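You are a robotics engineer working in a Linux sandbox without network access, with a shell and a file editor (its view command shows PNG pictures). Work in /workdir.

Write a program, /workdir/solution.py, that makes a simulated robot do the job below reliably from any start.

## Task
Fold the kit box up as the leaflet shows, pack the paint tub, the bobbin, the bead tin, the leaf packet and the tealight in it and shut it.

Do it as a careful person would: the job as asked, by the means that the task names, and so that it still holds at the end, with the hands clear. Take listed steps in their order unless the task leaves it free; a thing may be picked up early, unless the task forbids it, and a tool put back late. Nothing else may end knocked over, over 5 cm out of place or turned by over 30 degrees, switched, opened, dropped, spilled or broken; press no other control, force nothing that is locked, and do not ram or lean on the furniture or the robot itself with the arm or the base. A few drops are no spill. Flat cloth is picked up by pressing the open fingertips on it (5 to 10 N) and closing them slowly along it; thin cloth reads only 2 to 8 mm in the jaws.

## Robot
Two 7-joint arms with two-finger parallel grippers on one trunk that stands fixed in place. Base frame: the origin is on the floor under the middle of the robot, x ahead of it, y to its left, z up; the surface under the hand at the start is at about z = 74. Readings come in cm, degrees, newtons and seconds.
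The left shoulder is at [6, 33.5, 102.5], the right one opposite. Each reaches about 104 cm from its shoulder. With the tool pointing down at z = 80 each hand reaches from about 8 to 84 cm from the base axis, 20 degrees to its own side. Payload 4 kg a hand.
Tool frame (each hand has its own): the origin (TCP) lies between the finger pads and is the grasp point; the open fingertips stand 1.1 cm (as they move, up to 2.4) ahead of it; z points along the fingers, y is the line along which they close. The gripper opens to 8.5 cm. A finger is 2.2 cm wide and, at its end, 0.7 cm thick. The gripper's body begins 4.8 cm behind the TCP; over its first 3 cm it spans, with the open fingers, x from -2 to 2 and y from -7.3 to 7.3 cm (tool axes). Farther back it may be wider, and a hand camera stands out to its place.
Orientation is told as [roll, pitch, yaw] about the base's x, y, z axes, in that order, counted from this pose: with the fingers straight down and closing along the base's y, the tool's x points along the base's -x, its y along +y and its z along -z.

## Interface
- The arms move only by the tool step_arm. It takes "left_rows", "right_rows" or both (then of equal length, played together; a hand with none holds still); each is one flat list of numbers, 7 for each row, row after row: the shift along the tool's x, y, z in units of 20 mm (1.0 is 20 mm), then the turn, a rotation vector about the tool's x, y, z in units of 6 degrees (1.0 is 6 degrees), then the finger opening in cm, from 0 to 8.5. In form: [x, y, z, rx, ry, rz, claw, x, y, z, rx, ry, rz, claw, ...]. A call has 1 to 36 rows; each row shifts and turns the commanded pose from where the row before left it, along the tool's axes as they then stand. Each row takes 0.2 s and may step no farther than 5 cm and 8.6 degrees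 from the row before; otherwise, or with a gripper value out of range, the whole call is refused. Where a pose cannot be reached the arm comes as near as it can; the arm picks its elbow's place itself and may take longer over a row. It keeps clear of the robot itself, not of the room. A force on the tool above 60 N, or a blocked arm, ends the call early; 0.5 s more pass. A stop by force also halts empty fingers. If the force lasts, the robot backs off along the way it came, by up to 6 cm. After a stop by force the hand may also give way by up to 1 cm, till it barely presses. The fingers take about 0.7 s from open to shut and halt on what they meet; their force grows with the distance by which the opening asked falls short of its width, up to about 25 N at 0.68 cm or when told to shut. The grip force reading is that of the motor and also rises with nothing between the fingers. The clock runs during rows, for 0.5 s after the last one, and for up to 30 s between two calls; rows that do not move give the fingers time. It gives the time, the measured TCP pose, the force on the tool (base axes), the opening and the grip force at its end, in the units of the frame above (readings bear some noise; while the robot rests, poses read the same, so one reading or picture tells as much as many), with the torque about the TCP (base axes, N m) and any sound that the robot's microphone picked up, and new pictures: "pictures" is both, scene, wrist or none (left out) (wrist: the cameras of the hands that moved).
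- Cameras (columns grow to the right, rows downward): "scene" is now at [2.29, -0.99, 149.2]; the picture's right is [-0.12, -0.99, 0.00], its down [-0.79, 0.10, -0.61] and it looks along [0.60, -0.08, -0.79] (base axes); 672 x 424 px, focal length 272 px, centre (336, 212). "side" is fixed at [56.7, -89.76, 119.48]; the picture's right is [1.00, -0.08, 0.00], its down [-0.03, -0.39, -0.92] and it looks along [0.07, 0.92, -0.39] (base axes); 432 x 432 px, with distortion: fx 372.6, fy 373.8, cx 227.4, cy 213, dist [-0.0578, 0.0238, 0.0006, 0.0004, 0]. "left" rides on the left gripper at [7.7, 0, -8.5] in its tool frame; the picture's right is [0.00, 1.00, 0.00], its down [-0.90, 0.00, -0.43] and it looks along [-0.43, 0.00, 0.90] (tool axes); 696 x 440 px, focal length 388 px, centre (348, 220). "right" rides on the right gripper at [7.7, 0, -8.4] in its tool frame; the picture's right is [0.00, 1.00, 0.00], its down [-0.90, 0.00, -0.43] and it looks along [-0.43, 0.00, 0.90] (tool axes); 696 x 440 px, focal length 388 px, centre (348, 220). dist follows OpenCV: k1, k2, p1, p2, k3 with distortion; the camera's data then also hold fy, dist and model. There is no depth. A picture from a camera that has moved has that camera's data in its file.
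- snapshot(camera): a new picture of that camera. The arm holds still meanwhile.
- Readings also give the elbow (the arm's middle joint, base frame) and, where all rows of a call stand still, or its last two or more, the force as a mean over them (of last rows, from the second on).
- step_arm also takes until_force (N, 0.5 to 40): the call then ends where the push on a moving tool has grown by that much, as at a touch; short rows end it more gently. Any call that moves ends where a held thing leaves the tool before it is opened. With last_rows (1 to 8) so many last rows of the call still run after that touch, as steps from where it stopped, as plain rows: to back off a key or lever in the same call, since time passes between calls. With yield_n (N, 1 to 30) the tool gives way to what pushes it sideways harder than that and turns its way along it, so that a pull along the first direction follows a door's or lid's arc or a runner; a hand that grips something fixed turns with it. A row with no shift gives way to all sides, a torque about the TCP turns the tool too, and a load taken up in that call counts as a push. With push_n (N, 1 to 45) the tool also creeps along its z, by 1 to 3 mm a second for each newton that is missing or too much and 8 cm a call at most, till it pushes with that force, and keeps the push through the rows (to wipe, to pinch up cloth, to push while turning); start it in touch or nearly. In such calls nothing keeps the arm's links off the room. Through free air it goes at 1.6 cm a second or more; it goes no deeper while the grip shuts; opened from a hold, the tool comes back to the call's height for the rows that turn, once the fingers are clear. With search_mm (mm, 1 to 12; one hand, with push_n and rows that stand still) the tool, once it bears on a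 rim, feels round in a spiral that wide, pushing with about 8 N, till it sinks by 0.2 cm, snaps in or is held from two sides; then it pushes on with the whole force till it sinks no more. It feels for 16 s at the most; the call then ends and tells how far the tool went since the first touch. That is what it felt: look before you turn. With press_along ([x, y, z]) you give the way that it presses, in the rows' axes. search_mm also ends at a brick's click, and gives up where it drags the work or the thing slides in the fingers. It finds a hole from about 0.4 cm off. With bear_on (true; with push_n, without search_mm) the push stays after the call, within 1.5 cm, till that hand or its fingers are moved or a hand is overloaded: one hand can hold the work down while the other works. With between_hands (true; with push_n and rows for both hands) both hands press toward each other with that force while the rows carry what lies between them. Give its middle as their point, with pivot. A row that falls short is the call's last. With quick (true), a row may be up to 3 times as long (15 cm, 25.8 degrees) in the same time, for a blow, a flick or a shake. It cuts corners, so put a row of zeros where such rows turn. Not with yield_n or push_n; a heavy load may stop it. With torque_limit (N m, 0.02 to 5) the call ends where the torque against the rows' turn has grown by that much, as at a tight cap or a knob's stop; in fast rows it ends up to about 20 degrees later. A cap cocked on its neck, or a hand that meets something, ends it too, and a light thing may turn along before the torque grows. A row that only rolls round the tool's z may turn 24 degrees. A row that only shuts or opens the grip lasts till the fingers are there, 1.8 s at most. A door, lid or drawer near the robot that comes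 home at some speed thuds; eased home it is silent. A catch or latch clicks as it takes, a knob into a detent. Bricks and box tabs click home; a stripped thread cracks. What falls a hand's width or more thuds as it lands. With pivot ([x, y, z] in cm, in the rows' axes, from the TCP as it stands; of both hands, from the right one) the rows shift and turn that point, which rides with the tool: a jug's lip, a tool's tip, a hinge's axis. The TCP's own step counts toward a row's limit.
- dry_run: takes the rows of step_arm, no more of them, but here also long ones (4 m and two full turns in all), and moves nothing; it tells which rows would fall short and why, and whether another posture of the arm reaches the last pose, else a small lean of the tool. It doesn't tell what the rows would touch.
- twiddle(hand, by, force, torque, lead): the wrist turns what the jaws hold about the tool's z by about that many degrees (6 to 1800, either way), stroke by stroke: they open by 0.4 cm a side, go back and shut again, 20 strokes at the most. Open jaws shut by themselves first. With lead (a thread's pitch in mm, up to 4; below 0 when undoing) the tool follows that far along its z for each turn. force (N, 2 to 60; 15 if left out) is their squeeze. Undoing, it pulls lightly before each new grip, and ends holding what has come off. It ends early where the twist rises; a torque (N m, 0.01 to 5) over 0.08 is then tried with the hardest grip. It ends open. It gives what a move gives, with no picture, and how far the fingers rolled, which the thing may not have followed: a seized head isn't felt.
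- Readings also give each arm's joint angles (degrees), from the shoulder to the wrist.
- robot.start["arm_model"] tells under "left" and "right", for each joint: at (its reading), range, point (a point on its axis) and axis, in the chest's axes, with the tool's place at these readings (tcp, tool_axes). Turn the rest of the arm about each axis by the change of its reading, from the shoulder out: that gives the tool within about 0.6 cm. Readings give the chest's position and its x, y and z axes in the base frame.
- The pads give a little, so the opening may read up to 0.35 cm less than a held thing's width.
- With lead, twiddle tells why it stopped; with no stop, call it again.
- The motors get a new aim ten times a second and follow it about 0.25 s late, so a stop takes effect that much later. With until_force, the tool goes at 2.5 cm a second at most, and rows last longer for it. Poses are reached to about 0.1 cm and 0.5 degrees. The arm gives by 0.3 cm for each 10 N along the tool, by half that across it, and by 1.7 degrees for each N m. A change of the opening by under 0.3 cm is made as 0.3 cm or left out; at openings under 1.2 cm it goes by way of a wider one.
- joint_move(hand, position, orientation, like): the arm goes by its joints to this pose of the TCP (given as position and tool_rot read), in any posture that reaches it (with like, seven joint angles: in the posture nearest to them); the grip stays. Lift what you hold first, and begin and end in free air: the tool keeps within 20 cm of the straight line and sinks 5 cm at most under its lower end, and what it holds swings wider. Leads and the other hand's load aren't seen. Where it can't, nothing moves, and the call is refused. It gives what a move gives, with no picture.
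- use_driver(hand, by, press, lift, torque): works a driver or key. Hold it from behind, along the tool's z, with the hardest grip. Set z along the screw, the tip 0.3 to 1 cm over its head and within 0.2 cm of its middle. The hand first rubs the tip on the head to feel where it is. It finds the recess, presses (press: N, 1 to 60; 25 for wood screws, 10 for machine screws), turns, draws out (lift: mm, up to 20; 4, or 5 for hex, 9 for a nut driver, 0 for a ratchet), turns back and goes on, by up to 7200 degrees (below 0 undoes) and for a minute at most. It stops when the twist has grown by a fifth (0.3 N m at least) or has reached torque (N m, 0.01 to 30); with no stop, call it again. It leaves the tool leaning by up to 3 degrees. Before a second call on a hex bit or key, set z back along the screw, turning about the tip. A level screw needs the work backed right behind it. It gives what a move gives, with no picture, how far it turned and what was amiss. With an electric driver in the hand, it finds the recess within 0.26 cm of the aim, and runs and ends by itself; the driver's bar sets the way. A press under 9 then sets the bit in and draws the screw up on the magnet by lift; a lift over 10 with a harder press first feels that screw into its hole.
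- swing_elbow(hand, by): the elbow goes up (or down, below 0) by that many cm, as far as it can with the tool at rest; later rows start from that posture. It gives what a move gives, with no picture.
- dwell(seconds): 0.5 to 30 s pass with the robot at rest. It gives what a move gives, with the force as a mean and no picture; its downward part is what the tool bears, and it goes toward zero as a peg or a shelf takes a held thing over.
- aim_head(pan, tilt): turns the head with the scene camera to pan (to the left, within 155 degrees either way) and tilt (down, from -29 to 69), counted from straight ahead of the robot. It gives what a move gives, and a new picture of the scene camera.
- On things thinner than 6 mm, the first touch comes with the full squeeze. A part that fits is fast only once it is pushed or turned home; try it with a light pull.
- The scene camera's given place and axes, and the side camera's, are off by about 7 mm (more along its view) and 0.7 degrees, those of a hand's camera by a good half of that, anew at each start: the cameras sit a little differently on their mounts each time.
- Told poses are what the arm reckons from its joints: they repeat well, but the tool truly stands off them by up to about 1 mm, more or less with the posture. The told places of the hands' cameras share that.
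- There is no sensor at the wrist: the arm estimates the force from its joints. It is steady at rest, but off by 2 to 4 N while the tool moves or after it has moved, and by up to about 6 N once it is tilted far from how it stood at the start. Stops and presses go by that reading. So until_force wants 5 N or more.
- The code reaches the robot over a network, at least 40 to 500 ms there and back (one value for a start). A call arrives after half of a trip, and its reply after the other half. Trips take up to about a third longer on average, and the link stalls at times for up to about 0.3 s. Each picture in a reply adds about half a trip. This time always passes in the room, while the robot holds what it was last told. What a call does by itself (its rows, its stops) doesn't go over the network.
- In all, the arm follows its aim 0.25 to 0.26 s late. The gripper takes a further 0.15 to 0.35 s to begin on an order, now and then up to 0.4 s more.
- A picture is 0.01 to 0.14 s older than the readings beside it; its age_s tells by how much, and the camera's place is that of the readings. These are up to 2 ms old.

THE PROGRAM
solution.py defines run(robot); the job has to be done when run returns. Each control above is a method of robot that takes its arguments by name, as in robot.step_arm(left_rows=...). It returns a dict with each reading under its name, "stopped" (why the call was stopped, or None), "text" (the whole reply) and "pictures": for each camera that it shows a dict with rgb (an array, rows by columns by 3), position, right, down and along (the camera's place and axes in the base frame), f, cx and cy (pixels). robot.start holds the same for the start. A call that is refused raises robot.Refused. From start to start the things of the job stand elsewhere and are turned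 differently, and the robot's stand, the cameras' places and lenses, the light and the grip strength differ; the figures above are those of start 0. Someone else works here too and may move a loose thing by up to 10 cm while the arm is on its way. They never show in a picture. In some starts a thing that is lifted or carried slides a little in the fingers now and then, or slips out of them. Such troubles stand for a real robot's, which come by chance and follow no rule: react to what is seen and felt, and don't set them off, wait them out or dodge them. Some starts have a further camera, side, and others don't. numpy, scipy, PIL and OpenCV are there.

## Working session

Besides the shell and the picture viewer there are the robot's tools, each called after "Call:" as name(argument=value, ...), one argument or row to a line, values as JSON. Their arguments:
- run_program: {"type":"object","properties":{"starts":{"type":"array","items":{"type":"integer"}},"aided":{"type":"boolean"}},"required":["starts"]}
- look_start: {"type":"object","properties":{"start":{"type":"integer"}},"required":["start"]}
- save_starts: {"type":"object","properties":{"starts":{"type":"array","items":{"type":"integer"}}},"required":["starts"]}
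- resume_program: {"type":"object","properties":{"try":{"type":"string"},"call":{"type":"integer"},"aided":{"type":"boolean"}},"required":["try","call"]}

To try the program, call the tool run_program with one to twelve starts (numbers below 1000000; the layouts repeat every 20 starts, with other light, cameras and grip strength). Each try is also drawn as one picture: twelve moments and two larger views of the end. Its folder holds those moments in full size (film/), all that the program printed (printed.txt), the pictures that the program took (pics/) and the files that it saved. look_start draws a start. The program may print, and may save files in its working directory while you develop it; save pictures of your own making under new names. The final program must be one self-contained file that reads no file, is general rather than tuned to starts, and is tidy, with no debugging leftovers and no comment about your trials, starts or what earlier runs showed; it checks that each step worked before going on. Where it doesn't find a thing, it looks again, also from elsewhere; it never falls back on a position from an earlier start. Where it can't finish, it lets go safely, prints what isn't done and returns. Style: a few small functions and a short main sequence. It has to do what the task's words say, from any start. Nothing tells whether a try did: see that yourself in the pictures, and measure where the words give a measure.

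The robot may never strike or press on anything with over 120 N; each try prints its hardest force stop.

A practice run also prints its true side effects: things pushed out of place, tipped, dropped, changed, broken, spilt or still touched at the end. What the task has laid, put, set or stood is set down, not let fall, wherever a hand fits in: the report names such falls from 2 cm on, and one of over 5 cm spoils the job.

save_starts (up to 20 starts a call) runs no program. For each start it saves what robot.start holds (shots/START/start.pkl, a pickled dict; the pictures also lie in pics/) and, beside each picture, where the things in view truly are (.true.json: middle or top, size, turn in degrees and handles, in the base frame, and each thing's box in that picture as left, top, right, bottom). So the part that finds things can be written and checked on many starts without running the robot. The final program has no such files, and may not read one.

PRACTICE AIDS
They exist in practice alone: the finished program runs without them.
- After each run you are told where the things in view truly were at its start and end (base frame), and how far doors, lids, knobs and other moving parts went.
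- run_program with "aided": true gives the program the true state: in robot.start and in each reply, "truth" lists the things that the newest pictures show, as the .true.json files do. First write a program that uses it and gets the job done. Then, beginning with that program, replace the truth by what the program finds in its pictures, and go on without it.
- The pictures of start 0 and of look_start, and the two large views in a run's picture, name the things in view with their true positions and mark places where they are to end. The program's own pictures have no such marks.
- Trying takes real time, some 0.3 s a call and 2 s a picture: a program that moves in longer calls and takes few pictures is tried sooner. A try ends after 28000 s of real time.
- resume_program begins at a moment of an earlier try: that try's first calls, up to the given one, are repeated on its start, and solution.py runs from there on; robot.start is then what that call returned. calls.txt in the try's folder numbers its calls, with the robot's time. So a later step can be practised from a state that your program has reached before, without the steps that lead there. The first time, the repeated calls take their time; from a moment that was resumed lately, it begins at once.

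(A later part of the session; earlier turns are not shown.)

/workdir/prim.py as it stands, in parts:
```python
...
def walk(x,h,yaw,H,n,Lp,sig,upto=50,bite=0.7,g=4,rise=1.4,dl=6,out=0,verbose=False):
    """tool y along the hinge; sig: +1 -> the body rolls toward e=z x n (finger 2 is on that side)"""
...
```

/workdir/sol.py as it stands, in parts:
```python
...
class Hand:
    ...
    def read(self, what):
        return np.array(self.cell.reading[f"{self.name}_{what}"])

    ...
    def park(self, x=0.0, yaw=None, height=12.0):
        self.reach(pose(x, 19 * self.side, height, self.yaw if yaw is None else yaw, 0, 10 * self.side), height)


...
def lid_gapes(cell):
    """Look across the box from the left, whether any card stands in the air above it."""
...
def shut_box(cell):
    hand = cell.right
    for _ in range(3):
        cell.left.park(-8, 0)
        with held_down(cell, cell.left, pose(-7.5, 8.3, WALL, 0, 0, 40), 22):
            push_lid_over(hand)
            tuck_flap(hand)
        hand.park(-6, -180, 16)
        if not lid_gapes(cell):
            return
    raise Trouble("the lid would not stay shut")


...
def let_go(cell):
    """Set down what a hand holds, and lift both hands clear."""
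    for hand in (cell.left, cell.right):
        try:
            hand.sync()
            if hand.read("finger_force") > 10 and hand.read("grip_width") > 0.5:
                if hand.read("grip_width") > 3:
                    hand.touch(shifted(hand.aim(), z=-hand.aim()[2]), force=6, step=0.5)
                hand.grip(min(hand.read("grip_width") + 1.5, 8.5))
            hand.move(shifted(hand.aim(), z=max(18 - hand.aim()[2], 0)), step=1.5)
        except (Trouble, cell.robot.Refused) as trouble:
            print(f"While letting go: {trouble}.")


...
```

View /workdir/runs/084_start59/film.png

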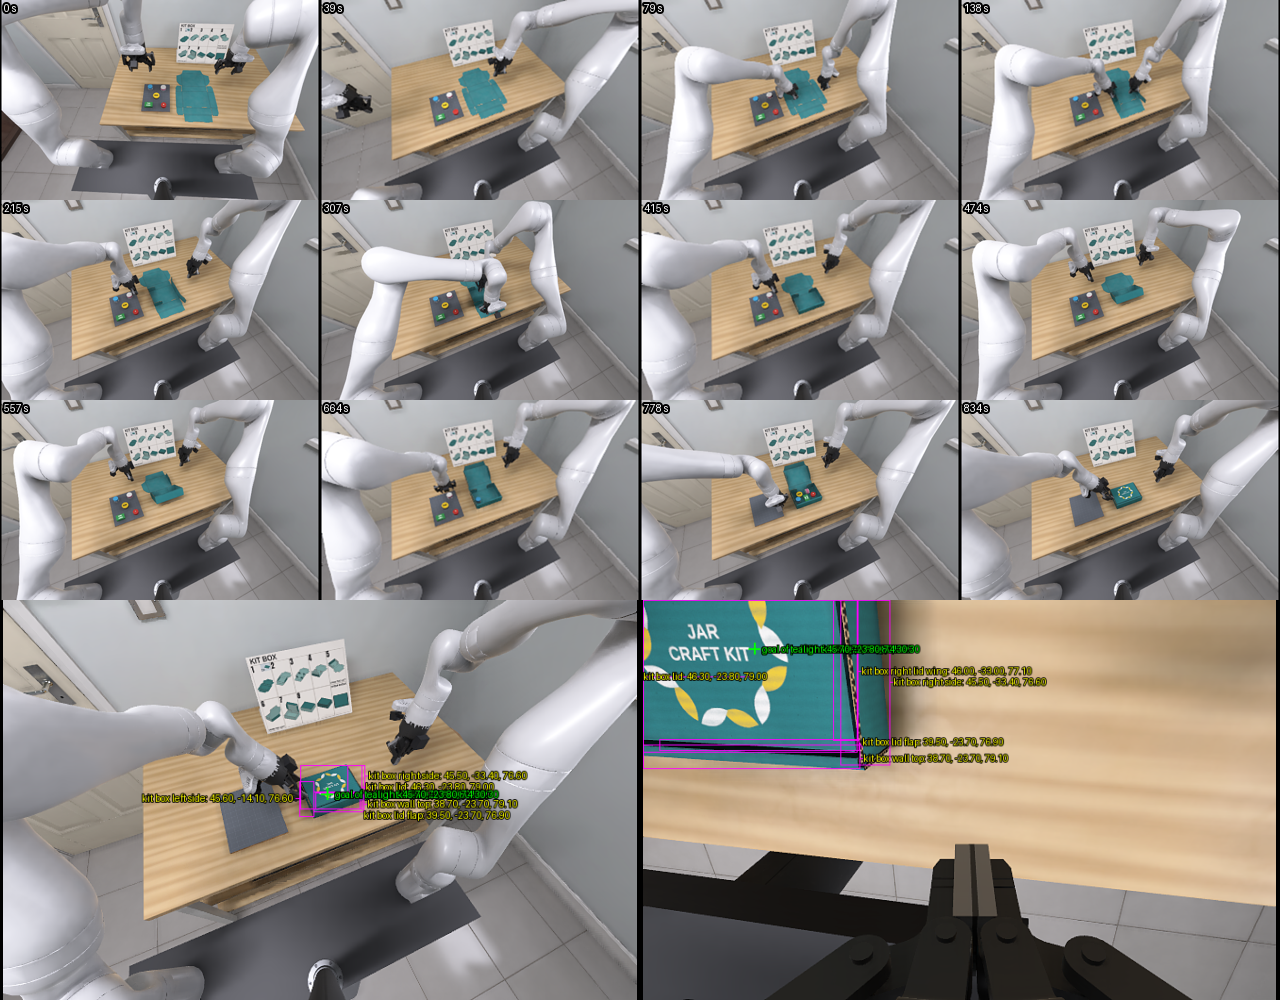

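```bash
cd /workdir && python3 - <<'E'
s=open('sol.py').read()
old='''            if hand.read("finger_force") > 10 and hand.read("grip_width") > 0.5:
                if hand.read("grip_width") > 3:
'''
new='''            if hand.read("finger_force") > 0.8 and hand.read("grip_width") > 0.5:
                if hand.read("grip_width") > 1.7:
'''
assert old in s; s=s.replace(old,new)
old='''        if not lid_gapes(cell):
            return
'''
new='''        if not lid_gapes(cell):
            cell.left.park(-4, height=18)
            return
'''
assert old in s; s=s.replace(old,new)
open('sol.py','w').write(s)
import ast,re
t=ast.parse(s)
names=[n.id for n in ast.walk(t) if isinstance(n,ast.Name) and isinstance(n.ctx,ast.Load)]+[n.attr for n in ast.walk(t) if isinstance(n,ast.Attribute)]
defs=[n.name for n in ast.walk(t) if isinstance(n,(ast.FunctionDef,ast.ClassDef))]+[x.id for n in t.body if isinstance(n,ast.Assign) for g in n.targets for x in ast.walk(g) if isinstance(x,ast.Name)]+[(a.asname or a.name) for n in t.body if isinstance(n,(ast.Import,ast.ImportFrom)) for a in n.names]
print('unused:',[d for d in defs if d not in names])
for f in ast.walk(t):
    if isinstance(f,ast.FunctionDef):
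        used={n.id for n in ast.walk(f) if isinstance(n,ast.Name)}
        un=[a.arg for a in f.args.args if a.arg not in used and a.arg!='self']
        if un: print(f.name,un)
print(max(map(len,s.split('\n'))), re.findall(r'open\(|truth|log\(',s))
E
python3 rc.py | tail -2; cp sol.py solution.py; cp sol.py sol_v6.py; md5sum solution.py
```

```text
unused: ['run', '__init__', '__init__', '__init__', '__init__', '__init__']
119 []
14 (42.5, -13.0) 2455 {}
19 (47.5, -23.0) 2462 {}
11bff5882244a441cf4df922796a448a  solution.py
```

Call:
run_program(
  starts=[60,62,63,66,67,68,71,72,74,75,77,78],
)

```text
start 60: the program ran to its end; ended at 776 s after 393 calls; force stops 0; side effects: none; picture: runs/085_start60/film.png
truly, at the start (base frame, cm): kit box middle [57.5, -23.0, 74.1], turned -90.0 degrees; paint tub middle [66.0, 11.0, 76.4], turned -90.0 degrees; kit box inside top [57.7, -23.0, 74.3], turned -90.0 degrees; bobbin middle [66.0, 1.0, 76.1], turned -90.0 degrees; bead tin middle [58.5, 6.0, 76.0], turned -90.0 degrees; leaf packet middle [51.0, 11.0, 75.9], turned -90.0 degrees; tealight middle [51.0, 0.5, 76.4], turned -90.0 degrees; goods work board middle [58.5, 6.0, 74.4], turned -90.0 degrees; kit box inner wall middle [42.4, -23.0, 74.1], turned to -0.0 degrees (shut 90.0, open 0.0); kit box wall top middle [45.1, -23.0, 74.1], turned to -0.0 degrees (shut 90.0, open 0.0); kit box front wall middle [47.9, -23.0, 74.1], turned to -0.0 degrees (shut 90.0, open 0.0); kit box left front ear middle [47.8, -10.9, 74.1], turned to -0.0 degrees (shut 90.0, open 0.0); kit box left side middle [57.5, -10.9, 74.1], turned to 0.0 degrees (shut 90.0, open 0.0); kit box right front ear middle [47.8, -35.1, 74.1], turned to -0.0 degrees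 (shut 90.0, open 0.0); kit box left back ear middle [67.1, -10.9, 74.1], turned to 0.0 degrees (shut 90.0, open 0.0); kit box right side middle [57.5, -35.1, 74.1], turned to 0.0 degrees (shut 90.0, open 0.0)
truly, at the end (base frame, cm): kit box middle [45.5, -23.5, 74.1], turned -90.0 degrees; paint tub middle [44.2, -17.1, 75.8], turned -90.0 degrees; kit box inside top [45.7, -23.5, 74.3], turned -90.0 degrees; bobbin middle [48.6, -26.2, 75.5], turned -90.0 degrees; bead tin middle [48.4, -19.8, 75.4], turned -90.0 degrees; leaf packet middle [43.5, -23.6, 75.3], turned 0.0 degrees; tealight middle [44.9, -29.5, 75.8], turned -90.0 degrees; kit box right lid wing middle [45.9, -32.8, 77.1], turned to 88.5 degrees (shut 90.0, open 0.0); kit box right side middle [45.5, -33.2, 76.6], turned to 89.3 degrees (shut 90.0, open 0.0); kit box right front ear middle [38.6, -30.3, 76.6], turned to 89.6 degrees (shut 90.0, open 0.0); kit box left lid wing middle [45.9, -14.3, 77.1], turned to 87.8 degrees (shut 90.0, open 0.0); kit box left side middle [45.5, -13.8, 76.6], turned to 89.3 degrees (shut 90.0, open 0.0); kit box left front ear middle [38.6, -16.8, 76.6], turned to 89.6 degrees (shut 90.0, open 0.0); kit box wall top middle [38.6, -23.5, 79.1], turned to 86.7 degrees (shut 90.0, open 0.0); kit box right back ear middle [52.3, -30.5, 76.6], turned to 89.5 degrees (shut 90.0, open 0.0); kit box left back ear middle [52.3, -16.6, 76.6], turned to 89.5 degrees (shut 90.0, open 0.0)
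truly, parts that move: kit box inner wall turns from 90 (shut) to 0 (open) degrees: -0 at the start, -0 to 108.4 on the way, 93.8 at the end; kit box wall top turns from 90 (shut) to 0 (open) degrees: -0 at the start, -0 to 98 on the way, 86.7 at the end; kit box front wall turns from 90 (shut) to 0 (open) degrees: -0 at the start, -0 to 90.9 on the way, 89.5 at the end; kit box left front ear turns from 90 (shut) to 0 (open) degrees: -0 at the start, -28.5 to 162.1 on the way, 89.6 at the end; kit box left side turns from 90 (shut) to 0 (open) degrees: 0 at the start, 0 to 147 on the way, 89.3 at the end; kit box right front ear turns from 90 (shut) to 0 (open) degrees: -0 at the start, -42.8 to 164.2 on the way, 89.6 at the end; kit box left back ear turns from 90 (shut) to 0 (open) degrees: 0 at the start, -28.4 to 163.7 on the way, 89.5 at the end; kit box right side turns from 90 (shut) to 0 (open) degrees: 0 at the start, 0 to 150.6 on the way, 89.3 at the end
The box is folded, packed and shut.

start 62: the program ran to its end; ended at 911 s after 405 calls; force stops 0; side effects: none; picture: runs/085_start62/film.png
truly, at the start (base frame, cm): kit box middle [47.5, -18.0, 74.1], turned -90.0 degrees; paint tub middle [56.0, 16.0, 76.4], turned -90.0 degrees; kit box inside top [47.7, -18.0, 74.3], turned -90.0 degrees; bobbin middle [56.0, 6.0, 76.1], turned -90.0 degrees; bead tin middle [48.5, 11.0, 76.0], turned -90.0 degrees; leaf packet middle [41.0, 16.0, 75.9], turned -90.0 degrees; tealight middle [41.0, 5.5, 76.4], turned -90.0 degrees; kit box right side middle [47.5, -30.1, 74.1], turned to 0.0 degrees (shut 90.0, open 0.0); kit box right back ear middle [57.1, -30.1, 74.1], turned to 0.0 degrees (shut 90.0, open 0.0); kit box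 back wall middle [57.2, -18.0, 74.1], turned to -0.0 degrees (shut 90.0, open 0.0); goods work board middle [48.5, 11.0, 74.4], turned -90.0 degrees; kit box right front ear middle [37.8, -30.1, 74.1], turned to -0.0 degrees (shut 90.0, open 0.0); kit box front wall middle [37.9, -18.0, 74.1], turned to -0.0 degrees (shut 90.0, open 0.0); kit box wall top middle [35.1, -18.0, 74.1], turned to -0.0 degrees (shut 90.0, open 0.0); kit box inner wall middle [32.4, -18.0, 74.1], turned to -0.0 degrees (shut 90.0, open 0.0); kit box left side middle [47.5, -5.9, 74.1], turned to 0.0 degrees (shut 90.0, open 0.0)
truly, at the end (base frame, cm): kit box middle [45.6, -18.7, 74.1], turned -90.0 degrees; paint tub middle [44.2, -12.3, 75.8], turned -136.0 degrees; kit box inside top [45.7, -18.7, 74.3], turned -90.0 degrees; bobbin middle [48.8, -21.3, 75.5], turned -90.0 degrees; bead tin middle [48.4, -14.9, 75.4], turned -90.0 degrees; leaf packet middle [43.7, -18.7, 75.3], turned 0.0 degrees; tealight middle [44.8, -24.7, 75.8], turned -90.0 degrees; kit box right side middle [45.6, -28.3, 76.6], turned to 89.9 degrees (shut 90.0, open 0.0); kit box right lid wing middle [46.1, -27.9, 77.0], turned to 88.3 degrees (shut 90.0, open 0.0); kit box right front ear middle [38.8, -25.4, 76.6], turned to 89.6 degrees (shut 90.0, open 0.0); kit box left lid wing middle [46.0, -9.4, 77.0], turned to 87.9 degrees (shut 90.0, open 0.0); kit box left side middle [45.5, -9.0, 76.6], turned to 89.6 degrees (shut 90.0, open 0.0); kit box left front ear middle [38.7, -11.9, 76.6], turned to 89.6 degrees (shut 90.0, open 0.0); kit box wall top middle [38.7, -18.7, 79.1], turned to 88.8 degrees (shut 90.0, open 0.0); goods work board middle [48.5, 11.0, 74.4], turned -90.0 degrees; kit box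 right back ear middle [52.4, -25.6, 76.6], turned to 89.4 degrees (shut 90.0, open 0.0)
truly, parts that move: kit box right side turns from 90 (shut) to 0 (open) degrees: 0 at the start, 0 to 150.4 on the way, 89.9 at the end; kit box right back ear turns from 90 (shut) to 0 (open) degrees: 0 at the start, -43 to 162.7 on the way, 89.4 at the end; kit box back wall turns from 90 (shut) to 0 (open) degrees: -0 at the start, -0 to 90.6 on the way, 36.2 at the end; kit box right front ear turns from 90 (shut) to 0 (open) degrees: -0 at the start, -43.1 to 163.6 on the way, 89.6 at the end; kit box front wall turns from 90 (shut) to 0 (open) degrees: -0 at the start, -0 to 90.6 on the way, 89.4 at the end; kit box wall top turns from 90 (shut) to 0 (open) degrees: -0 at the start, -0 to 97.9 on the way, 88.8 at the end; kit box inner wall turns from 90 (shut) to 0 (open) degrees: -0 at the start, -0 to 107.3 on the way, 91.1 at the end; kit box left side turns from 90 (shut) to 0 (open) degrees: 0 at the start, 0 to 147.2 on the way, 89.6 at the end
The box is folded, packed and shut.

start 63: the program ran to its end; ended at 804 s after 400 calls; force stops 0; side effects: none; picture: runs/085_start63/film.png
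truly, at the start (base frame, cm): kit box middle [52.5, -8.0, 74.1], turned -90.0 degrees; paint tub middle [62.2, 27.1, 76.4], turned -88.0 degrees; kit box inside top [52.7, -8.0, 74.3], turned -90.0 degrees; bobbin middle [62.6, 17.1, 76.1], turned -88.0 degrees; bead tin middle [54.9, 21.9, 76.0], turned -88.0 degrees; leaf packet middle [47.2, 26.6, 75.9], turned -88.0 degrees; tealight middle [47.6, 16.1, 76.4], turned -88.0 degrees; kit box front wall middle [42.9, -8.0, 74.1], turned to -0.0 degrees (shut 90.0, open 0.0); goods work board middle [54.9, 21.9, 74.4], turned -88.0 degrees; kit box wall top middle [40.1, -8.0, 74.1], turned to -0.0 degrees (shut 90.0, open 0.0); kit box inner wall middle [37.4, -8.0, 74.1], turned to -0.0 degrees (shut 90.0, open 0.0); kit box right front ear middle [42.8, -20.1, 74.1], turned to -0.0 degrees (shut 90.0, open 0.0); kit box right side middle [52.5, -20.1, 74.1], turned to 0.0 degrees (shut 90.0, open 0.0); kit box left front ear middle [42.8, 4.1, 74.1], turned to -0.0 degrees (shut 90.0, open 0.0); kit box left side middle [52.5, 4.1, 74.1], turned to 0.0 degrees (shut 90.0, open 0.0); kit box back wall middle [62.2, -8.0, 74.1], turned to -0.0 degrees (shut 90.0, open 0.0)
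truly, at the end (base frame, cm): kit box middle [45.6, -8.5, 74.1], turned -90.0 degrees; paint tub middle [44.3, -2.2, 75.8], turned -88.0 degrees; kit box inside top [45.7, -8.5, 74.3], turned -90.0 degrees; bobbin middle [48.9, -11.2, 75.5], turned -88.0 degrees; bead tin middle [48.5, -4.8, 75.4], turned -88.0 degrees; leaf packet middle [43.7, -8.5, 75.3], turned -1.0 degrees; tealight middle [44.8, -14.4, 75.8], turned -88.0 degrees; kit box right lid wing middle [46.0, -17.7, 77.1], turned to 88.1 degrees (shut 90.0, open 0.0); kit box right side middle [45.6, -18.2, 76.6], turned to 89.3 degrees (shut 90.0, open 0.0); kit box right front ear middle [38.7, -15.3, 76.6], turned to 89.6 degrees (shut 90.0, open 0.0); kit box left lid wing middle [45.9, 0.8, 77.1], turned to 88.2 degrees (shut 90.0, open 0.0); kit box left side middle [45.5, 1.2, 76.6], turned to 89.3 degrees (shut 90.0, open 0.0); kit box left front ear middle [38.7, -1.7, 76.6], turned to 89.6 degrees (shut 90.0, open 0.0); kit box wall top middle [38.7, -8.5, 79.1], turned to 88.9 degrees (shut 90.0, open 0.0); kit box right back ear middle [52.4, -15.4, 76.6], turned to 89.4 degrees (shut 90.0, open 0.0); kit box left back ear middle [52.4, -1.5, 76.6], turned to 89.4 degrees (shut 90.0, open 0.0)
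truly, parts that move: kit box front wall turns from 90 (shut) to 0 (open) degrees: -0 at the start, -0 to 90.8 on the way, 89.5 at the end; kit box wall top turns from 90 (shut) to 0 (open) degrees: -0 at the start, -0 to 97.4 on the way, 88.9 at the end; kit box inner wall turns from 90 (shut) to 0 (open) degrees: -0 at the start, -0 to 108 on the way, 91.6 at the end; kit box right front ear turns from 90 (shut) to 0 (open) degrees: -0 at the start, -42.6 to 162.6 on the way, 89.6 at the end; kit box right side turns from 90 (shut) to 0 (open) degrees: 0 at the start, 0 to 150.4 on the way, 89.3 at the end; kit box left front ear turns from 90 (shut) to 0 (open) degrees: -0 at the start, -36.6 to 162 on the way, 89.6 at the end; kit box left side turns from 90 (shut) to 0 (open) degrees: 0 at the start, 0 to 148.9 on the way, 89.3 at the end; kit box back wall turns from 90 (shut) to 0 (open) degrees: -0 at the start, -0 to 90.6 on the way, 35.7 at the end
The box is folded, packed and shut.

start 66: the program ran to its end; ended at 829 s after 402 calls; force stops 0; side effects: none; picture: runs/085_start66/film.png
truly, at the start (base frame, cm): kit box middle [47.5, -28.0, 74.1], turned -90.0 degrees; paint tub middle [56.4, 6.2, 76.4], turned -94.0 degrees; kit box inside top [47.7, -28.0, 74.3], turned -90.0 degrees; bobbin middle [55.8, -3.7, 76.1], turned -94.0 degrees; bead tin middle [48.6, 1.7, 76.0], turned -94.0 degrees; leaf packet middle [41.4, 7.2, 75.9], turned -94.0 degrees; tealight middle [40.8, -3.3, 76.4], turned -94.0 degrees; kit box right side middle [47.5, -40.1, 74.1], turned to 0.0 degrees (shut 90.0, open 0.0); kit box right back ear middle [57.1, -40.1, 74.1], turned to 0.0 degrees (shut 90.0, open 0.0); kit box right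 front ear middle [37.8, -40.1, 74.1], turned to -0.0 degrees (shut 90.0, open 0.0); kit box back wall middle [57.2, -28.0, 74.1], turned to -0.0 degrees (shut 90.0, open 0.0); kit box front wall middle [37.9, -28.0, 74.1], turned to -0.0 degrees (shut 90.0, open 0.0); kit box right lid wing middle [66.6, -39.0, 74.1], turned to 0.0 degrees (shut 90.0, open 0.0); kit box wall top middle [35.1, -28.0, 74.1], turned to -0.0 degrees (shut 90.0, open 0.0); goods work board middle [48.6, 1.7, 74.4], turned -94.0 degrees; kit box lid middle [66.3, -28.0, 74.1], turned to 0.0 degrees (shut 90.0, open 0.0)
truly, at the end (base frame, cm): kit box middle [45.5, -28.8, 74.1], turned -90.0 degrees; paint tub middle [44.3, -22.6, 75.8], turned -93.0 degrees; kit box inside top [45.7, -28.8, 74.3], turned -90.0 degrees; bobbin middle [48.7, -31.4, 75.5], turned -94.0 degrees; bead tin middle [48.5, -25.1, 75.4], turned -96.0 degrees; leaf packet middle [43.6, -28.7, 75.3], turned -179.0 degrees; tealight middle [44.9, -34.6, 75.8], turned -94.0 degrees; kit box right lid wing middle [46.0, -38.1, 77.1], turned to 88.5 degrees (shut 90.0, open 0.0); kit box right side middle [45.6, -38.5, 76.6], turned to 89.4 degrees (shut 90.0, open 0.0); kit box right front ear middle [38.7, -35.6, 76.6], turned to 89.6 degrees (shut 90.0, open 0.0); kit box left lid wing middle [45.9, -19.5, 77.1], turned to 87.8 degrees (shut 90.0, open 0.0); kit box left side middle [45.5, -19.1, 76.6], turned to 89.4 degrees (shut 90.0, open 0.0); kit box left front ear middle [38.7, -22.1, 76.6], turned to 89.6 degrees (shut 90.0, open 0.0); kit box wall top middle [38.7, -28.9, 79.1], turned to 86.5 degrees (shut 90.0, open 0.0); kit box right back ear middle [52.4, -35.7, 76.6], turned to 89.5 degrees (shut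 90.0, open 0.0); goods work board middle [48.6, 1.7, 74.4], turned -94.0 degrees
truly, parts that move: kit box right side turns from 90 (shut) to 0 (open) degrees: 0 at the start, 0 to 151.7 on the way, 89.4 at the end; kit box right back ear turns from 90 (shut) to 0 (open) degrees: 0 at the start, -47.5 to 160.1 on the way, 89.5 at the end; kit box right front ear turns from 90 (shut) to 0 (open) degrees: -0 at the start, -47.5 to 163.2 on the way, 89.6 at the end; kit box back wall turns from 90 (shut) to 0 (open) degrees: -0 at the start, -0 to 90.8 on the way, 35.6 at the end; kit box front wall turns from 90 (shut) to 0 (open) degrees: -0 at the start, -0 to 90.7 on the way, 89.5 at the end; kit box right lid wing turns from 90 (shut) to 0 (open) degrees: 0 at the start, 0 to 156.7 on the way, 88.5 at the end; kit box wall top turns from 90 (shut) to 0 (open) degrees: -0 at the start, -0 to 98 on the way, 86.5 at the end; kit box lid turns from 90 (shut) to 0 (open) degrees: 0 at the start, -1.1 to 93.4 on the way, 93.3 at the end
The box is folded, packed and shut.

start 67: the program ran to its end; ended at 905 s after 400 calls; force stops 0; side effects: none; picture: runs/085_start67/film.png
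truly, at the start (base frame, cm): kit box middle [52.5, -13.0, 74.1], turned -90.0 degrees; paint tub middle [61.0, 21.0, 76.4], turned -90.0 degrees; kit box inside top [52.7, -13.0, 74.3], turned -90.0 degrees; bobbin middle [61.0, 11.0, 76.1], turned -90.0 degrees; bead tin middle [53.5, 16.0, 76.0], turned -90.0 degrees; leaf packet middle [46.0, 21.0, 75.9], turned -90.0 degrees; tealight middle [46.0, 10.5, 76.4], turned -90.0 degrees; kit box front wall middle [42.9, -13.0, 74.1], turned to -0.0 degrees (shut 90.0, open 0.0); kit box wall top middle [40.1, -13.0, 74.1], turned to -0.0 degrees (shut 90.0, open 0.0); kit box inner wall middle [37.4, -13.0, 74.1], turned to -0.0 degrees (shut 90.0, open 0.0); kit box left front ear middle [42.8, -0.9, 74.1], turned to -0.0 degrees (shut 90.0, open 0.0); goods work board middle [53.5, 16.0, 74.4], turned -90.0 degrees; kit box left side middle [52.5, -0.9, 74.1], turned to 0.0 degrees (shut 90.0, open 0.0); kit box right front ear middle [42.8, -25.1, 74.1], turned to -0.0 degrees (shut 90.0, open 0.0); kit box right side middle [52.5, -25.1, 74.1], turned to 0.0 degrees (shut 90.0, open 0.0); kit box back wall middle [62.2, -13.0, 74.1], turned to -0.0 degrees (shut 90.0, open 0.0)
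truly, at the end (base frame, cm): kit box middle [45.7, -13.5, 74.1], turned -90.0 degrees; paint tub middle [44.5, -7.1, 75.8], turned -90.0 degrees; kit box inside top [45.9, -13.5, 74.3], turned -90.0 degrees; bobbin middle [49.0, -16.2, 75.5], turned -90.0 degrees; bead tin middle [48.8, -9.8, 75.4], turned -90.0 degrees; leaf packet middle [43.8, -13.4, 75.3], turned 0.0 degrees; tealight middle [45.1, -19.4, 75.8], turned -90.0 degrees; kit box right lid wing middle [46.1, -22.7, 77.5], turned to 88.9 degrees (shut 90.0, open 0.0); kit box right side middle [45.7, -23.1, 76.6], turned to 89.1 degrees (shut 90.0, open 0.0); kit box left lid wing middle [46.1, -4.2, 77.5], turned to 89.0 degrees (shut 90.0, open 0.0); kit box right front ear middle [38.9, -20.2, 76.6], turned to 89.6 degrees (shut 90.0, open 0.0); kit box left side middle [45.7, -3.8, 76.6], turned to 89.1 degrees (shut 90.0, open 0.0); kit box left front ear middle [38.9, -6.7, 76.6], turned to 89.6 degrees (shut 90.0, open 0.0); kit box wall top middle [38.9, -13.5, 79.1], turned to 88.8 degrees (shut 90.0, open 0.0); kit box right back ear middle [52.6, -20.4, 76.6], turned to 89.4 degrees (shut 90.0, open 0.0); kit box left back ear middle [52.6, -6.5, 76.6], turned to 89.4 degrees (shut 90.0, open 0.0)
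truly, parts that move: kit box front wall turns from 90 (shut) to 0 (open) degrees: -0 at the start, -0 to 90.7 on the way, 89.4 at the end; kit box wall top turns from 90 (shut) to 0 (open) degrees: -0 at the start, -0 to 98.1 on the way, 88.8 at the end; kit box inner wall turns from 90 (shut) to 0 (open) degrees: -0 at the start, -0.7 to 109.9 on the way, 90.4 at the end; kit box left front ear turns from 90 (shut) to 0 (open) degrees: -0 at the start, -37 to 160.6 on the way, 89.6 at the end; kit box left side turns from 90 (shut) to 0 (open) degrees: 0 at the start, 0 to 149.1 on the way, 89.1 at the end; kit box right front ear turns from 90 (shut) to 0 (open) degrees: -0 at the start, -36.9 to 162.7 on the way, 89.6 at the end; kit box right side turns from 90 (shut) to 0 (open) degrees: 0 at the start, 0 to 149 on the way, 89.1 at the end; kit box back wall turns from 90 (shut) to 0 (open) degrees: -0 at the start, -0.1 to 90.7 on the way, 36.7 at the end
The box is folded, packed and shut.

start 68: the program ran to its end; ended at 875 s after 408 calls; force stops 0; side effects: none; picture: runs/085_start68/film.png
truly, at the start (base frame, cm): kit box middle [52.5, -23.0, 74.1], turned -90.0 degrees; paint tub middle [61.0, 11.0, 76.4], turned -90.0 degrees; kit box inside top [52.7, -23.0, 74.3], turned -90.0 degrees; bobbin middle [61.0, 1.0, 76.1], turned -90.0 degrees; bead tin middle [53.5, 6.0, 76.0], turned -90.0 degrees; leaf packet middle [46.0, 11.0, 75.9], turned -90.0 degrees; tealight middle [46.0, 0.5, 76.4], turned -90.0 degrees; goods work board middle [53.5, 6.0, 74.4], turned -90.0 degrees; kit box front wall middle [42.9, -23.0, 74.1], turned to -0.0 degrees (shut 90.0, open 0.0); kit box wall top middle [40.1, -23.0, 74.1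], turned to -0.0 degrees (shut 90.0, open 0.0); kit box inner wall middle [37.4, -23.0, 74.1], turned to -0.0 degrees (shut 90.0, open 0.0); kit box left front ear middle [42.8, -10.9, 74.1], turned to -0.0 degrees (shut 90.0, open 0.0); kit box left side middle [52.5, -10.9, 74.1], turned to 0.0 degrees (shut 90.0, open 0.0); kit box right front ear middle [42.8, -35.1, 74.1], turned to -0.0 degrees (shut 90.0, open 0.0); kit box right side middle [52.5, -35.1, 74.1], turned to 0.0 degrees (shut 90.0, open 0.0); kit box back wall middle [62.2, -23.0, 74.1], turned to -0.0 degrees (shut 90.0, open 0.0)
truly, at the end (base frame, cm): kit box middle [45.5, -23.6, 74.1], turned -90.0 degrees; paint tub middle [44.1, -17.3, 75.8], turned -90.0 degrees; kit box inside top [45.7, -23.6, 74.3], turned -90.0 degrees; bobbin middle [48.4, -26.2, 75.5], turned -88.0 degrees; bead tin middle [48.2, -19.9, 75.4], turned -90.0 degrees; leaf packet middle [43.5, -23.7, 75.3], turned 0.0 degrees; tealight middle [44.6, -29.6, 75.8], turned -90.0 degrees; kit box right lid wing middle [45.9, -32.9, 77.1], turned to 88.8 degrees (shut 90.0, open 0.0); kit box right side middle [45.5, -33.3, 76.6], turned to 89.3 degrees (shut 90.0, open 0.0); kit box right front ear middle [38.6, -30.4, 76.6], turned to 89.6 degrees (shut 90.0, open 0.0); kit box left lid wing middle [45.9, -14.4, 77.1], turned to 88.3 degrees (shut 90.0, open 0.0); kit box left side middle [45.5, -14.0, 76.6], turned to 89.3 degrees (shut 90.0, open 0.0); kit box left front ear middle [38.7, -16.9, 76.6], turned to 89.6 degrees (shut 90.0, open 0.0); kit box wall top middle [38.6, -23.6, 79.1], turned to 86.9 degrees (shut 90.0, open 0.0); kit box right back ear middle [52.3, -30.6, 76.6], turned to 89.5 degrees (shut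 90.0, open 0.0); kit box lid middle [46.2, -23.6, 79.0], turned to 93.2 degrees (shut 90.0, open 0.0)
truly, parts that move: kit box front wall turns from 90 (shut) to 0 (open) degrees: -0 at the start, -0 to 90.7 on the way, 89.5 at the end; kit box wall top turns from 90 (shut) to 0 (open) degrees: -0 at the start, -0 to 97.9 on the way, 86.9 at the end; kit box inner wall turns from 90 (shut) to 0 (open) degrees: -0 at the start, -0.8 to 109.8 on the way, 93.6 at the end; kit box left front ear turns from 90 (shut) to 0 (open) degrees: -0 at the start, -27.9 to 161.1 on the way, 89.6 at the end; kit box left side turns from 90 (shut) to 0 (open) degrees: 0 at the start, 0 to 146.2 on the way, 89.3 at the end; kit box right front ear turns from 90 (shut) to 0 (open) degrees: -0 at the start, -46.3 to 163.3 on the way, 89.6 at the end; kit box right side turns from 90 (shut) to 0 (open) degrees: 0 at the start, 0 to 151.4 on the way, 89.3 at the end; kit box back wall turns from 90 (shut) to 0 (open) degrees: -0 at the start, -0 to 90.6 on the way, 35.8 at the end
The box is folded, packed and shut.

start 71: the program ran to its end; ended at 756 s after 394 calls; force stops 0; side effects: none; picture: runs/085_start71/film.png
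truly, at the start (base frame, cm): kit box middle [47.5, -18.0, 74.1], turned -90.0 degrees; paint tub middle [56.0, 16.0, 76.4], turned -90.0 degrees; kit box inside top [47.7, -18.0, 74.3], turned -90.0 degrees; bobbin middle [56.0, 6.0, 76.1], turned -90.0 degrees; bead tin middle [48.5, 11.0, 76.0], turned -90.0 degrees; leaf packet middle [41.0, 16.0, 75.9], turned -90.0 degrees; tealight middle [41.0, 5.5, 76.4], turned -90.0 degrees; kit box right side middle [47.5, -30.1, 74.1], turned to 0.0 degrees (shut 90.0, open 0.0); kit box right back ear middle [57.1, -30.1, 74.1], turned to 0.0 degrees (shut 90.0, open 0.0); kit box back wall middle [57.2, -18.0, 74.1], turned to -0.0 degrees (shut 90.0, open 0.0); kit box right front ear middle [37.8, -30.1, 74.1], turned to -0.0 degrees (shut 90.0, open 0.0); kit box front wall middle [37.9, -18.0, 74.1], turned to -0.0 degrees (shut 90.0, open 0.0); kit box wall top middle [35.1, -18.0, 74.1], turned to -0.0 degrees (shut 90.0, open 0.0); kit box inner wall middle [32.4, -18.0, 74.1], turned to -0.0 degrees (shut 90.0, open 0.0); kit box right lid wing middle [66.6, -29.0, 74.1], turned to 0.0 degrees (shut 90.0, open 0.0); kit box left side middle [47.5, -5.9, 74.1], turned to 0.0 degrees (shut 90.0, open 0.0)
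truly, at the end (base frame, cm): kit box middle [45.6, -18.5, 74.1], turned -90.0 degrees; paint tub middle [44.4, -12.2, 75.8], turned -90.0 degrees; kit box inside top [45.8, -18.5, 74.3], turned -90.0 degrees; bobbin middle [49.0, -21.3, 75.5], turned -90.0 degrees; bead tin middle [48.5, -14.9, 75.4], turned -90.0 degrees; leaf packet middle [43.6, -18.6, 75.3], turned 0.0 degrees; tealight middle [44.9, -24.5, 75.8], turned -90.0 degrees; kit box right lid wing middle [46.0, -27.8, 77.1], turned to 88.5 degrees (shut 90.0, open 0.0); kit box right side middle [45.6, -28.2, 76.6], turned to 89.3 degrees (shut 90.0, open 0.0); kit box right front ear middle [38.7, -25.3, 76.6], turned to 89.6 degrees (shut 90.0, open 0.0); kit box left lid wing middle [46.1, -9.3, 77.1], turned to 87.8 degrees (shut 90.0, open 0.0); kit box left side middle [45.6, -8.8, 76.6], turned to 89.3 degrees (shut 90.0, open 0.0); kit box left front ear middle [38.8, -11.8, 76.6], turned to 89.6 degrees (shut 90.0, open 0.0); goods work board middle [48.5, 11.0, 74.4], turned -90.0 degrees; kit box wall top middle [38.8, -18.5, 79.1], turned to 87.2 degrees (shut 90.0, open 0.0); kit box right back ear middle [52.4, -25.5, 76.6], turned to 89.5 degrees (shut 90.0, open 0.0)
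truly, parts that move: kit box right side turns from 90 (shut) to 0 (open) degrees: 0 at the start, 0 to 148.1 on the way, 89.3 at the end; kit box right back ear turns from 90 (shut) to 0 (open) degrees: 0 at the start, -32.6 to 160.9 on the way, 89.5 at the end; kit box back wall turns from 90 (shut) to 0 (open) degrees: -0 at the start, -0 to 90.6 on the way, 36.3 at the end; kit box right front ear turns from 90 (shut) to 0 (open) degrees: -0 at the start, -32.7 to 161.8 on the way, 89.6 at the end; kit box front wall turns from 90 (shut) to 0 (open) degrees: -0 at the start, -0 to 91.2 on the way, 89.5 at the end; kit box wall top turns from 90 (shut) to 0 (open) degrees: -0 at the start, -0 to 97.8 on the way, 87.2 at the end; kit box inner wall turns from 90 (shut) to 0 (open) degrees: -0 at the start, -0 to 109.4 on the way, 93.3 at the end; kit box right lid wing turns from 90 (shut) to 0 (open) degrees: 0 at the start, 0 to 155.9 on the way, 88.5 at the end
The box is folded, packed and shut.

start 72: the program ran to its end; ended at 943 s after 407 calls; force stops 0; side effects: none; picture: runs/085_start72/film.png
truly, at the start (base frame, cm): kit box middle [42.5, -8.0, 74.1], turned -90.0 degrees; paint tub middle [48.7, 26.1, 76.4], turned -91.0 degrees; kit box inside top [42.7, -8.0, 74.3], turned -90.0 degrees; bobbin middle [48.6, 16.1, 76.1], turned -91.0 degrees; bead tin middle [41.2, 21.3, 76.0], turned -91.0 degrees; leaf packet middle [33.7, 26.4, 75.9], turned -91.0 degrees; tealight middle [33.6, 15.9, 76.4], turned -91.0 degrees; kit box back wall middle [52.2, -8.0, 74.1], turned to -0.0 degrees (shut 90.0, open 0.0); kit box right side middle [42.5, -20.1, 74.1], turned to 0.0 degrees (shut 90.0, open 0.0); kit box right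 back ear middle [52.1, -20.1, 74.1], turned to 0.0 degrees (shut 90.0, open 0.0); kit box front wall middle [32.9, -8.0, 74.1], turned to -0.0 degrees (shut 90.0, open 0.0); kit box right front ear middle [32.8, -20.1, 74.1], turned to -0.0 degrees (shut 90.0, open 0.0); kit box wall top middle [30.1, -8.0, 74.1], turned to -0.0 degrees (shut 90.0, open 0.0); kit box left side middle [42.5, 4.1, 74.1], turned to 0.0 degrees (shut 90.0, open 0.0); kit box lid middle [61.3, -8.0, 74.1], turned to 0.0 degrees (shut 90.0, open 0.0); kit box left back ear middle [52.1, 4.1, 74.1], turned to 0.0 degrees (shut 90.0, open 0.0)
truly, at the end (base frame, cm): kit box middle [45.6, -7.7, 74.1], turned -90.0 degrees; paint tub middle [43.9, -1.3, 75.8], turned -91.0 degrees; kit box inside top [45.8, -7.7, 74.3], turned -90.0 degrees; bobbin middle [48.8, -10.4, 75.5], turned -91.0 degrees; bead tin middle [48.3, -4.1, 75.4], turned -91.0 degrees; leaf packet middle [43.6, -7.7, 75.3], turned 1.0 degrees; tealight middle [44.7, -13.8, 75.8], turned -91.0 degrees; kit box right lid wing middle [46.1, -17.0, 77.1], turned to 89.0 degrees (shut 90.0, open 0.0); kit box right side middle [45.7, -17.4, 76.6], turned to 89.3 degrees (shut 90.0, open 0.0); kit box right front ear middle [38.8, -14.6, 76.6], turned to 89.6 degrees (shut 90.0, open 0.0); kit box left lid wing middle [46.0, 1.5, 77.1], turned to 88.6 degrees (shut 90.0, open 0.0); kit box left side middle [45.6, 1.9, 76.6], turned to 89.3 degrees (shut 90.0, open 0.0); kit box left front ear middle [38.7, -1.0, 76.6], turned to 89.6 degrees (shut 90.0, open 0.0); goods work board middle [41.2, 21.3, 74.4], turned -91.0 degrees; kit box wall top middle [38.8, -7.8, 79.1], turned to 86.9 degrees (shut 90.0, open 0.0); kit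 box right back ear middle [52.5, -14.6, 76.6], turned to 89.5 degrees (shut 90.0, open 0.0)
truly, parts that move: kit box back wall turns from 90 (shut) to 0 (open) degrees: -0 at the start, -0.1 to 90.6 on the way, 35.9 at the end; kit box right side turns from 90 (shut) to 0 (open) degrees: 0 at the start, 0 to 147.2 on the way, 89.3 at the end; kit box right back ear turns from 90 (shut) to 0 (open) degrees: 0 at the start, -29.8 to 164.2 on the way, 89.5 at the end; kit box front wall turns from 90 (shut) to 0 (open) degrees: -0 at the start, -0 to 90.8 on the way, 89.5 at the end; kit box right front ear turns from 90 (shut) to 0 (open) degrees: -0 at the start, -29.8 to 160.7 on the way, 89.6 at the end; kit box wall top turns from 90 (shut) to 0 (open) degrees: -0 at the start, -0 to 97.6 on the way, 86.9 at the end; kit box left side turns from 90 (shut) to 0 (open) degrees: 0 at the start, 0 to 147.5 on the way, 89.3 at the end; kit box lid turns from 90 (shut) to 0 (open) degrees: 0 at the start, -0.5 to 93.2 on the way, 93.2 at the end
The box is folded, packed and shut.

start 74: the program ran to its end; ended at 801 s after 419 calls; force stops 0; side effects: none; picture: runs/085_start74/film.png
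truly, at the start (base frame, cm): kit box middle [42.5, -13.0, 74.1], turned -90.0 degrees; paint tub middle [52.9, 21.5, 76.4], turned -94.0 degrees; kit box inside top [42.7, -13.0, 74.3], turned -90.0 degrees; bobbin middle [52.2, 11.5, 76.1], turned -94.0 degrees; bead tin middle [45.1, 17.0, 76.0], turned -94.0 degrees; leaf packet middle [37.9, 22.5, 75.9], turned -94.0 degrees; tealight middle [37.2, 12.0, 76.4], turned -94.0 degrees; kit box back wall middle [52.2, -13.0, 74.1], turned to -0.0 degrees (shut 90.0, open 0.0); kit box right back ear middle [52.1, -25.1, 74.1], turned to 0.0 degrees (shut 90.0, open 0.0); kit box lid middle [61.3, -13.0, 74.1], turned to 0.0 degrees (shut 90.0, open 0.0); kit box right lid wing middle [61.6, -24.0, 74.1], turned to 0.0 degrees (shut 90.0, open 0.0); kit box right side middle [42.5, -25.1, 74.1], turned to 0.0 degrees (shut 90.0, open 0.0); kit box left back ear middle [52.1, -0.9, 74.1], turned to 0.0 degrees (shut 90.0, open 0.0); goods work board middle [45.1, 17.0, 74.4], turned -94.0 degrees; kit box left lid wing middle [61.6, -1.9, 74.1], turned to 0.0 degrees (shut 90.0, open 0.0); kit box left side middle [42.5, -0.9, 74.1], turned to 0.0 degrees (shut 90.0, open 0.0)
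truly, at the end (base frame, cm): kit box middle [45.5, -13.3, 74.1], turned -90.0 degrees; paint tub middle [44.1, -6.8, 75.8], turned -94.0 degrees; kit box inside top [45.7, -13.3, 74.3], turned -90.0 degrees; bobbin middle [48.8, -16.0, 75.5], turned -94.0 degrees; bead tin middle [48.4, -9.6, 75.4], turned -94.0 degrees; leaf packet middle [43.5, -13.2, 75.3], turned -180.0 degrees; tealight middle [44.7, -19.3, 75.8], turned -94.0 degrees; kit box right lid wing middle [46.0, -22.5, 77.1], turned to 88.5 degrees (shut 90.0, open 0.0); kit box right side middle [45.6, -22.9, 76.6], turned to 89.3 degrees (shut 90.0, open 0.0); kit box right front ear middle [38.7, -20.0, 76.6], turned to 89.6 degrees (shut 90.0, open 0.0); kit box left lid wing middle [45.9, -4.0, 77.1], turned to 88.0 degrees (shut 90.0, open 0.0); kit box left side middle [45.5, -3.6, 76.6], turned to 89.3 degrees (shut 90.0, open 0.0); kit box left front ear middle [38.7, -6.5, 76.6], turned to 89.6 degrees (shut 90.0, open 0.0); goods work board middle [45.1, 17.0, 74.4], turned -94.0 degrees; kit box wall top middle [38.7, -13.3, 79.1], turned to 86.4 degrees (shut 90.0, open 0.0); kit box right back ear middle [52.4, -20.2, 76.6], turned to 89.5 degrees (shut 90.0, open 0.0)
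truly, parts that move: kit box back wall turns from 90 (shut) to 0 (open) degrees: -0 at the start, -0 to 90.8 on the way, 36.5 at the end; kit box right back ear turns from 90 (shut) to 0 (open) degrees: 0 at the start, -35.8 to 162.8 on the way, 89.5 at the end; kit box lid turns from 90 (shut) to 0 (open) degrees: 0 at the start, -0.5 to 93.1 on the way, 93.1 at the end; kit box right lid wing turns from 90 (shut) to 0 (open) degrees: 0 at the start, 0 to 156.7 on the way, 88.5 at the end; kit box right side turns from 90 (shut) to 0 (open) degrees: 0 at the start, 0 to 148.8 on the way, 89.3 at the end; kit box left back ear turns from 90 (shut) to 0 (open) degrees: 0 at the start, -34.1 to 162.3 on the way, 89.5 at the end; kit box left lid wing turns from 90 (shut) to 0 (open) degrees: 0 at the start, 0 to 155.4 on the way, 88 at the end; kit box left side turns from 90 (shut) to 0 (open) degrees: 0 at the start, 0 to 148.3 on the way, 89.3 at the end
The box is folded, packed and shut.

start 75: the program ran to its end; ended at 821 s after 417 calls; force stops 0; side effects: none; picture: runs/085_start75/film.png
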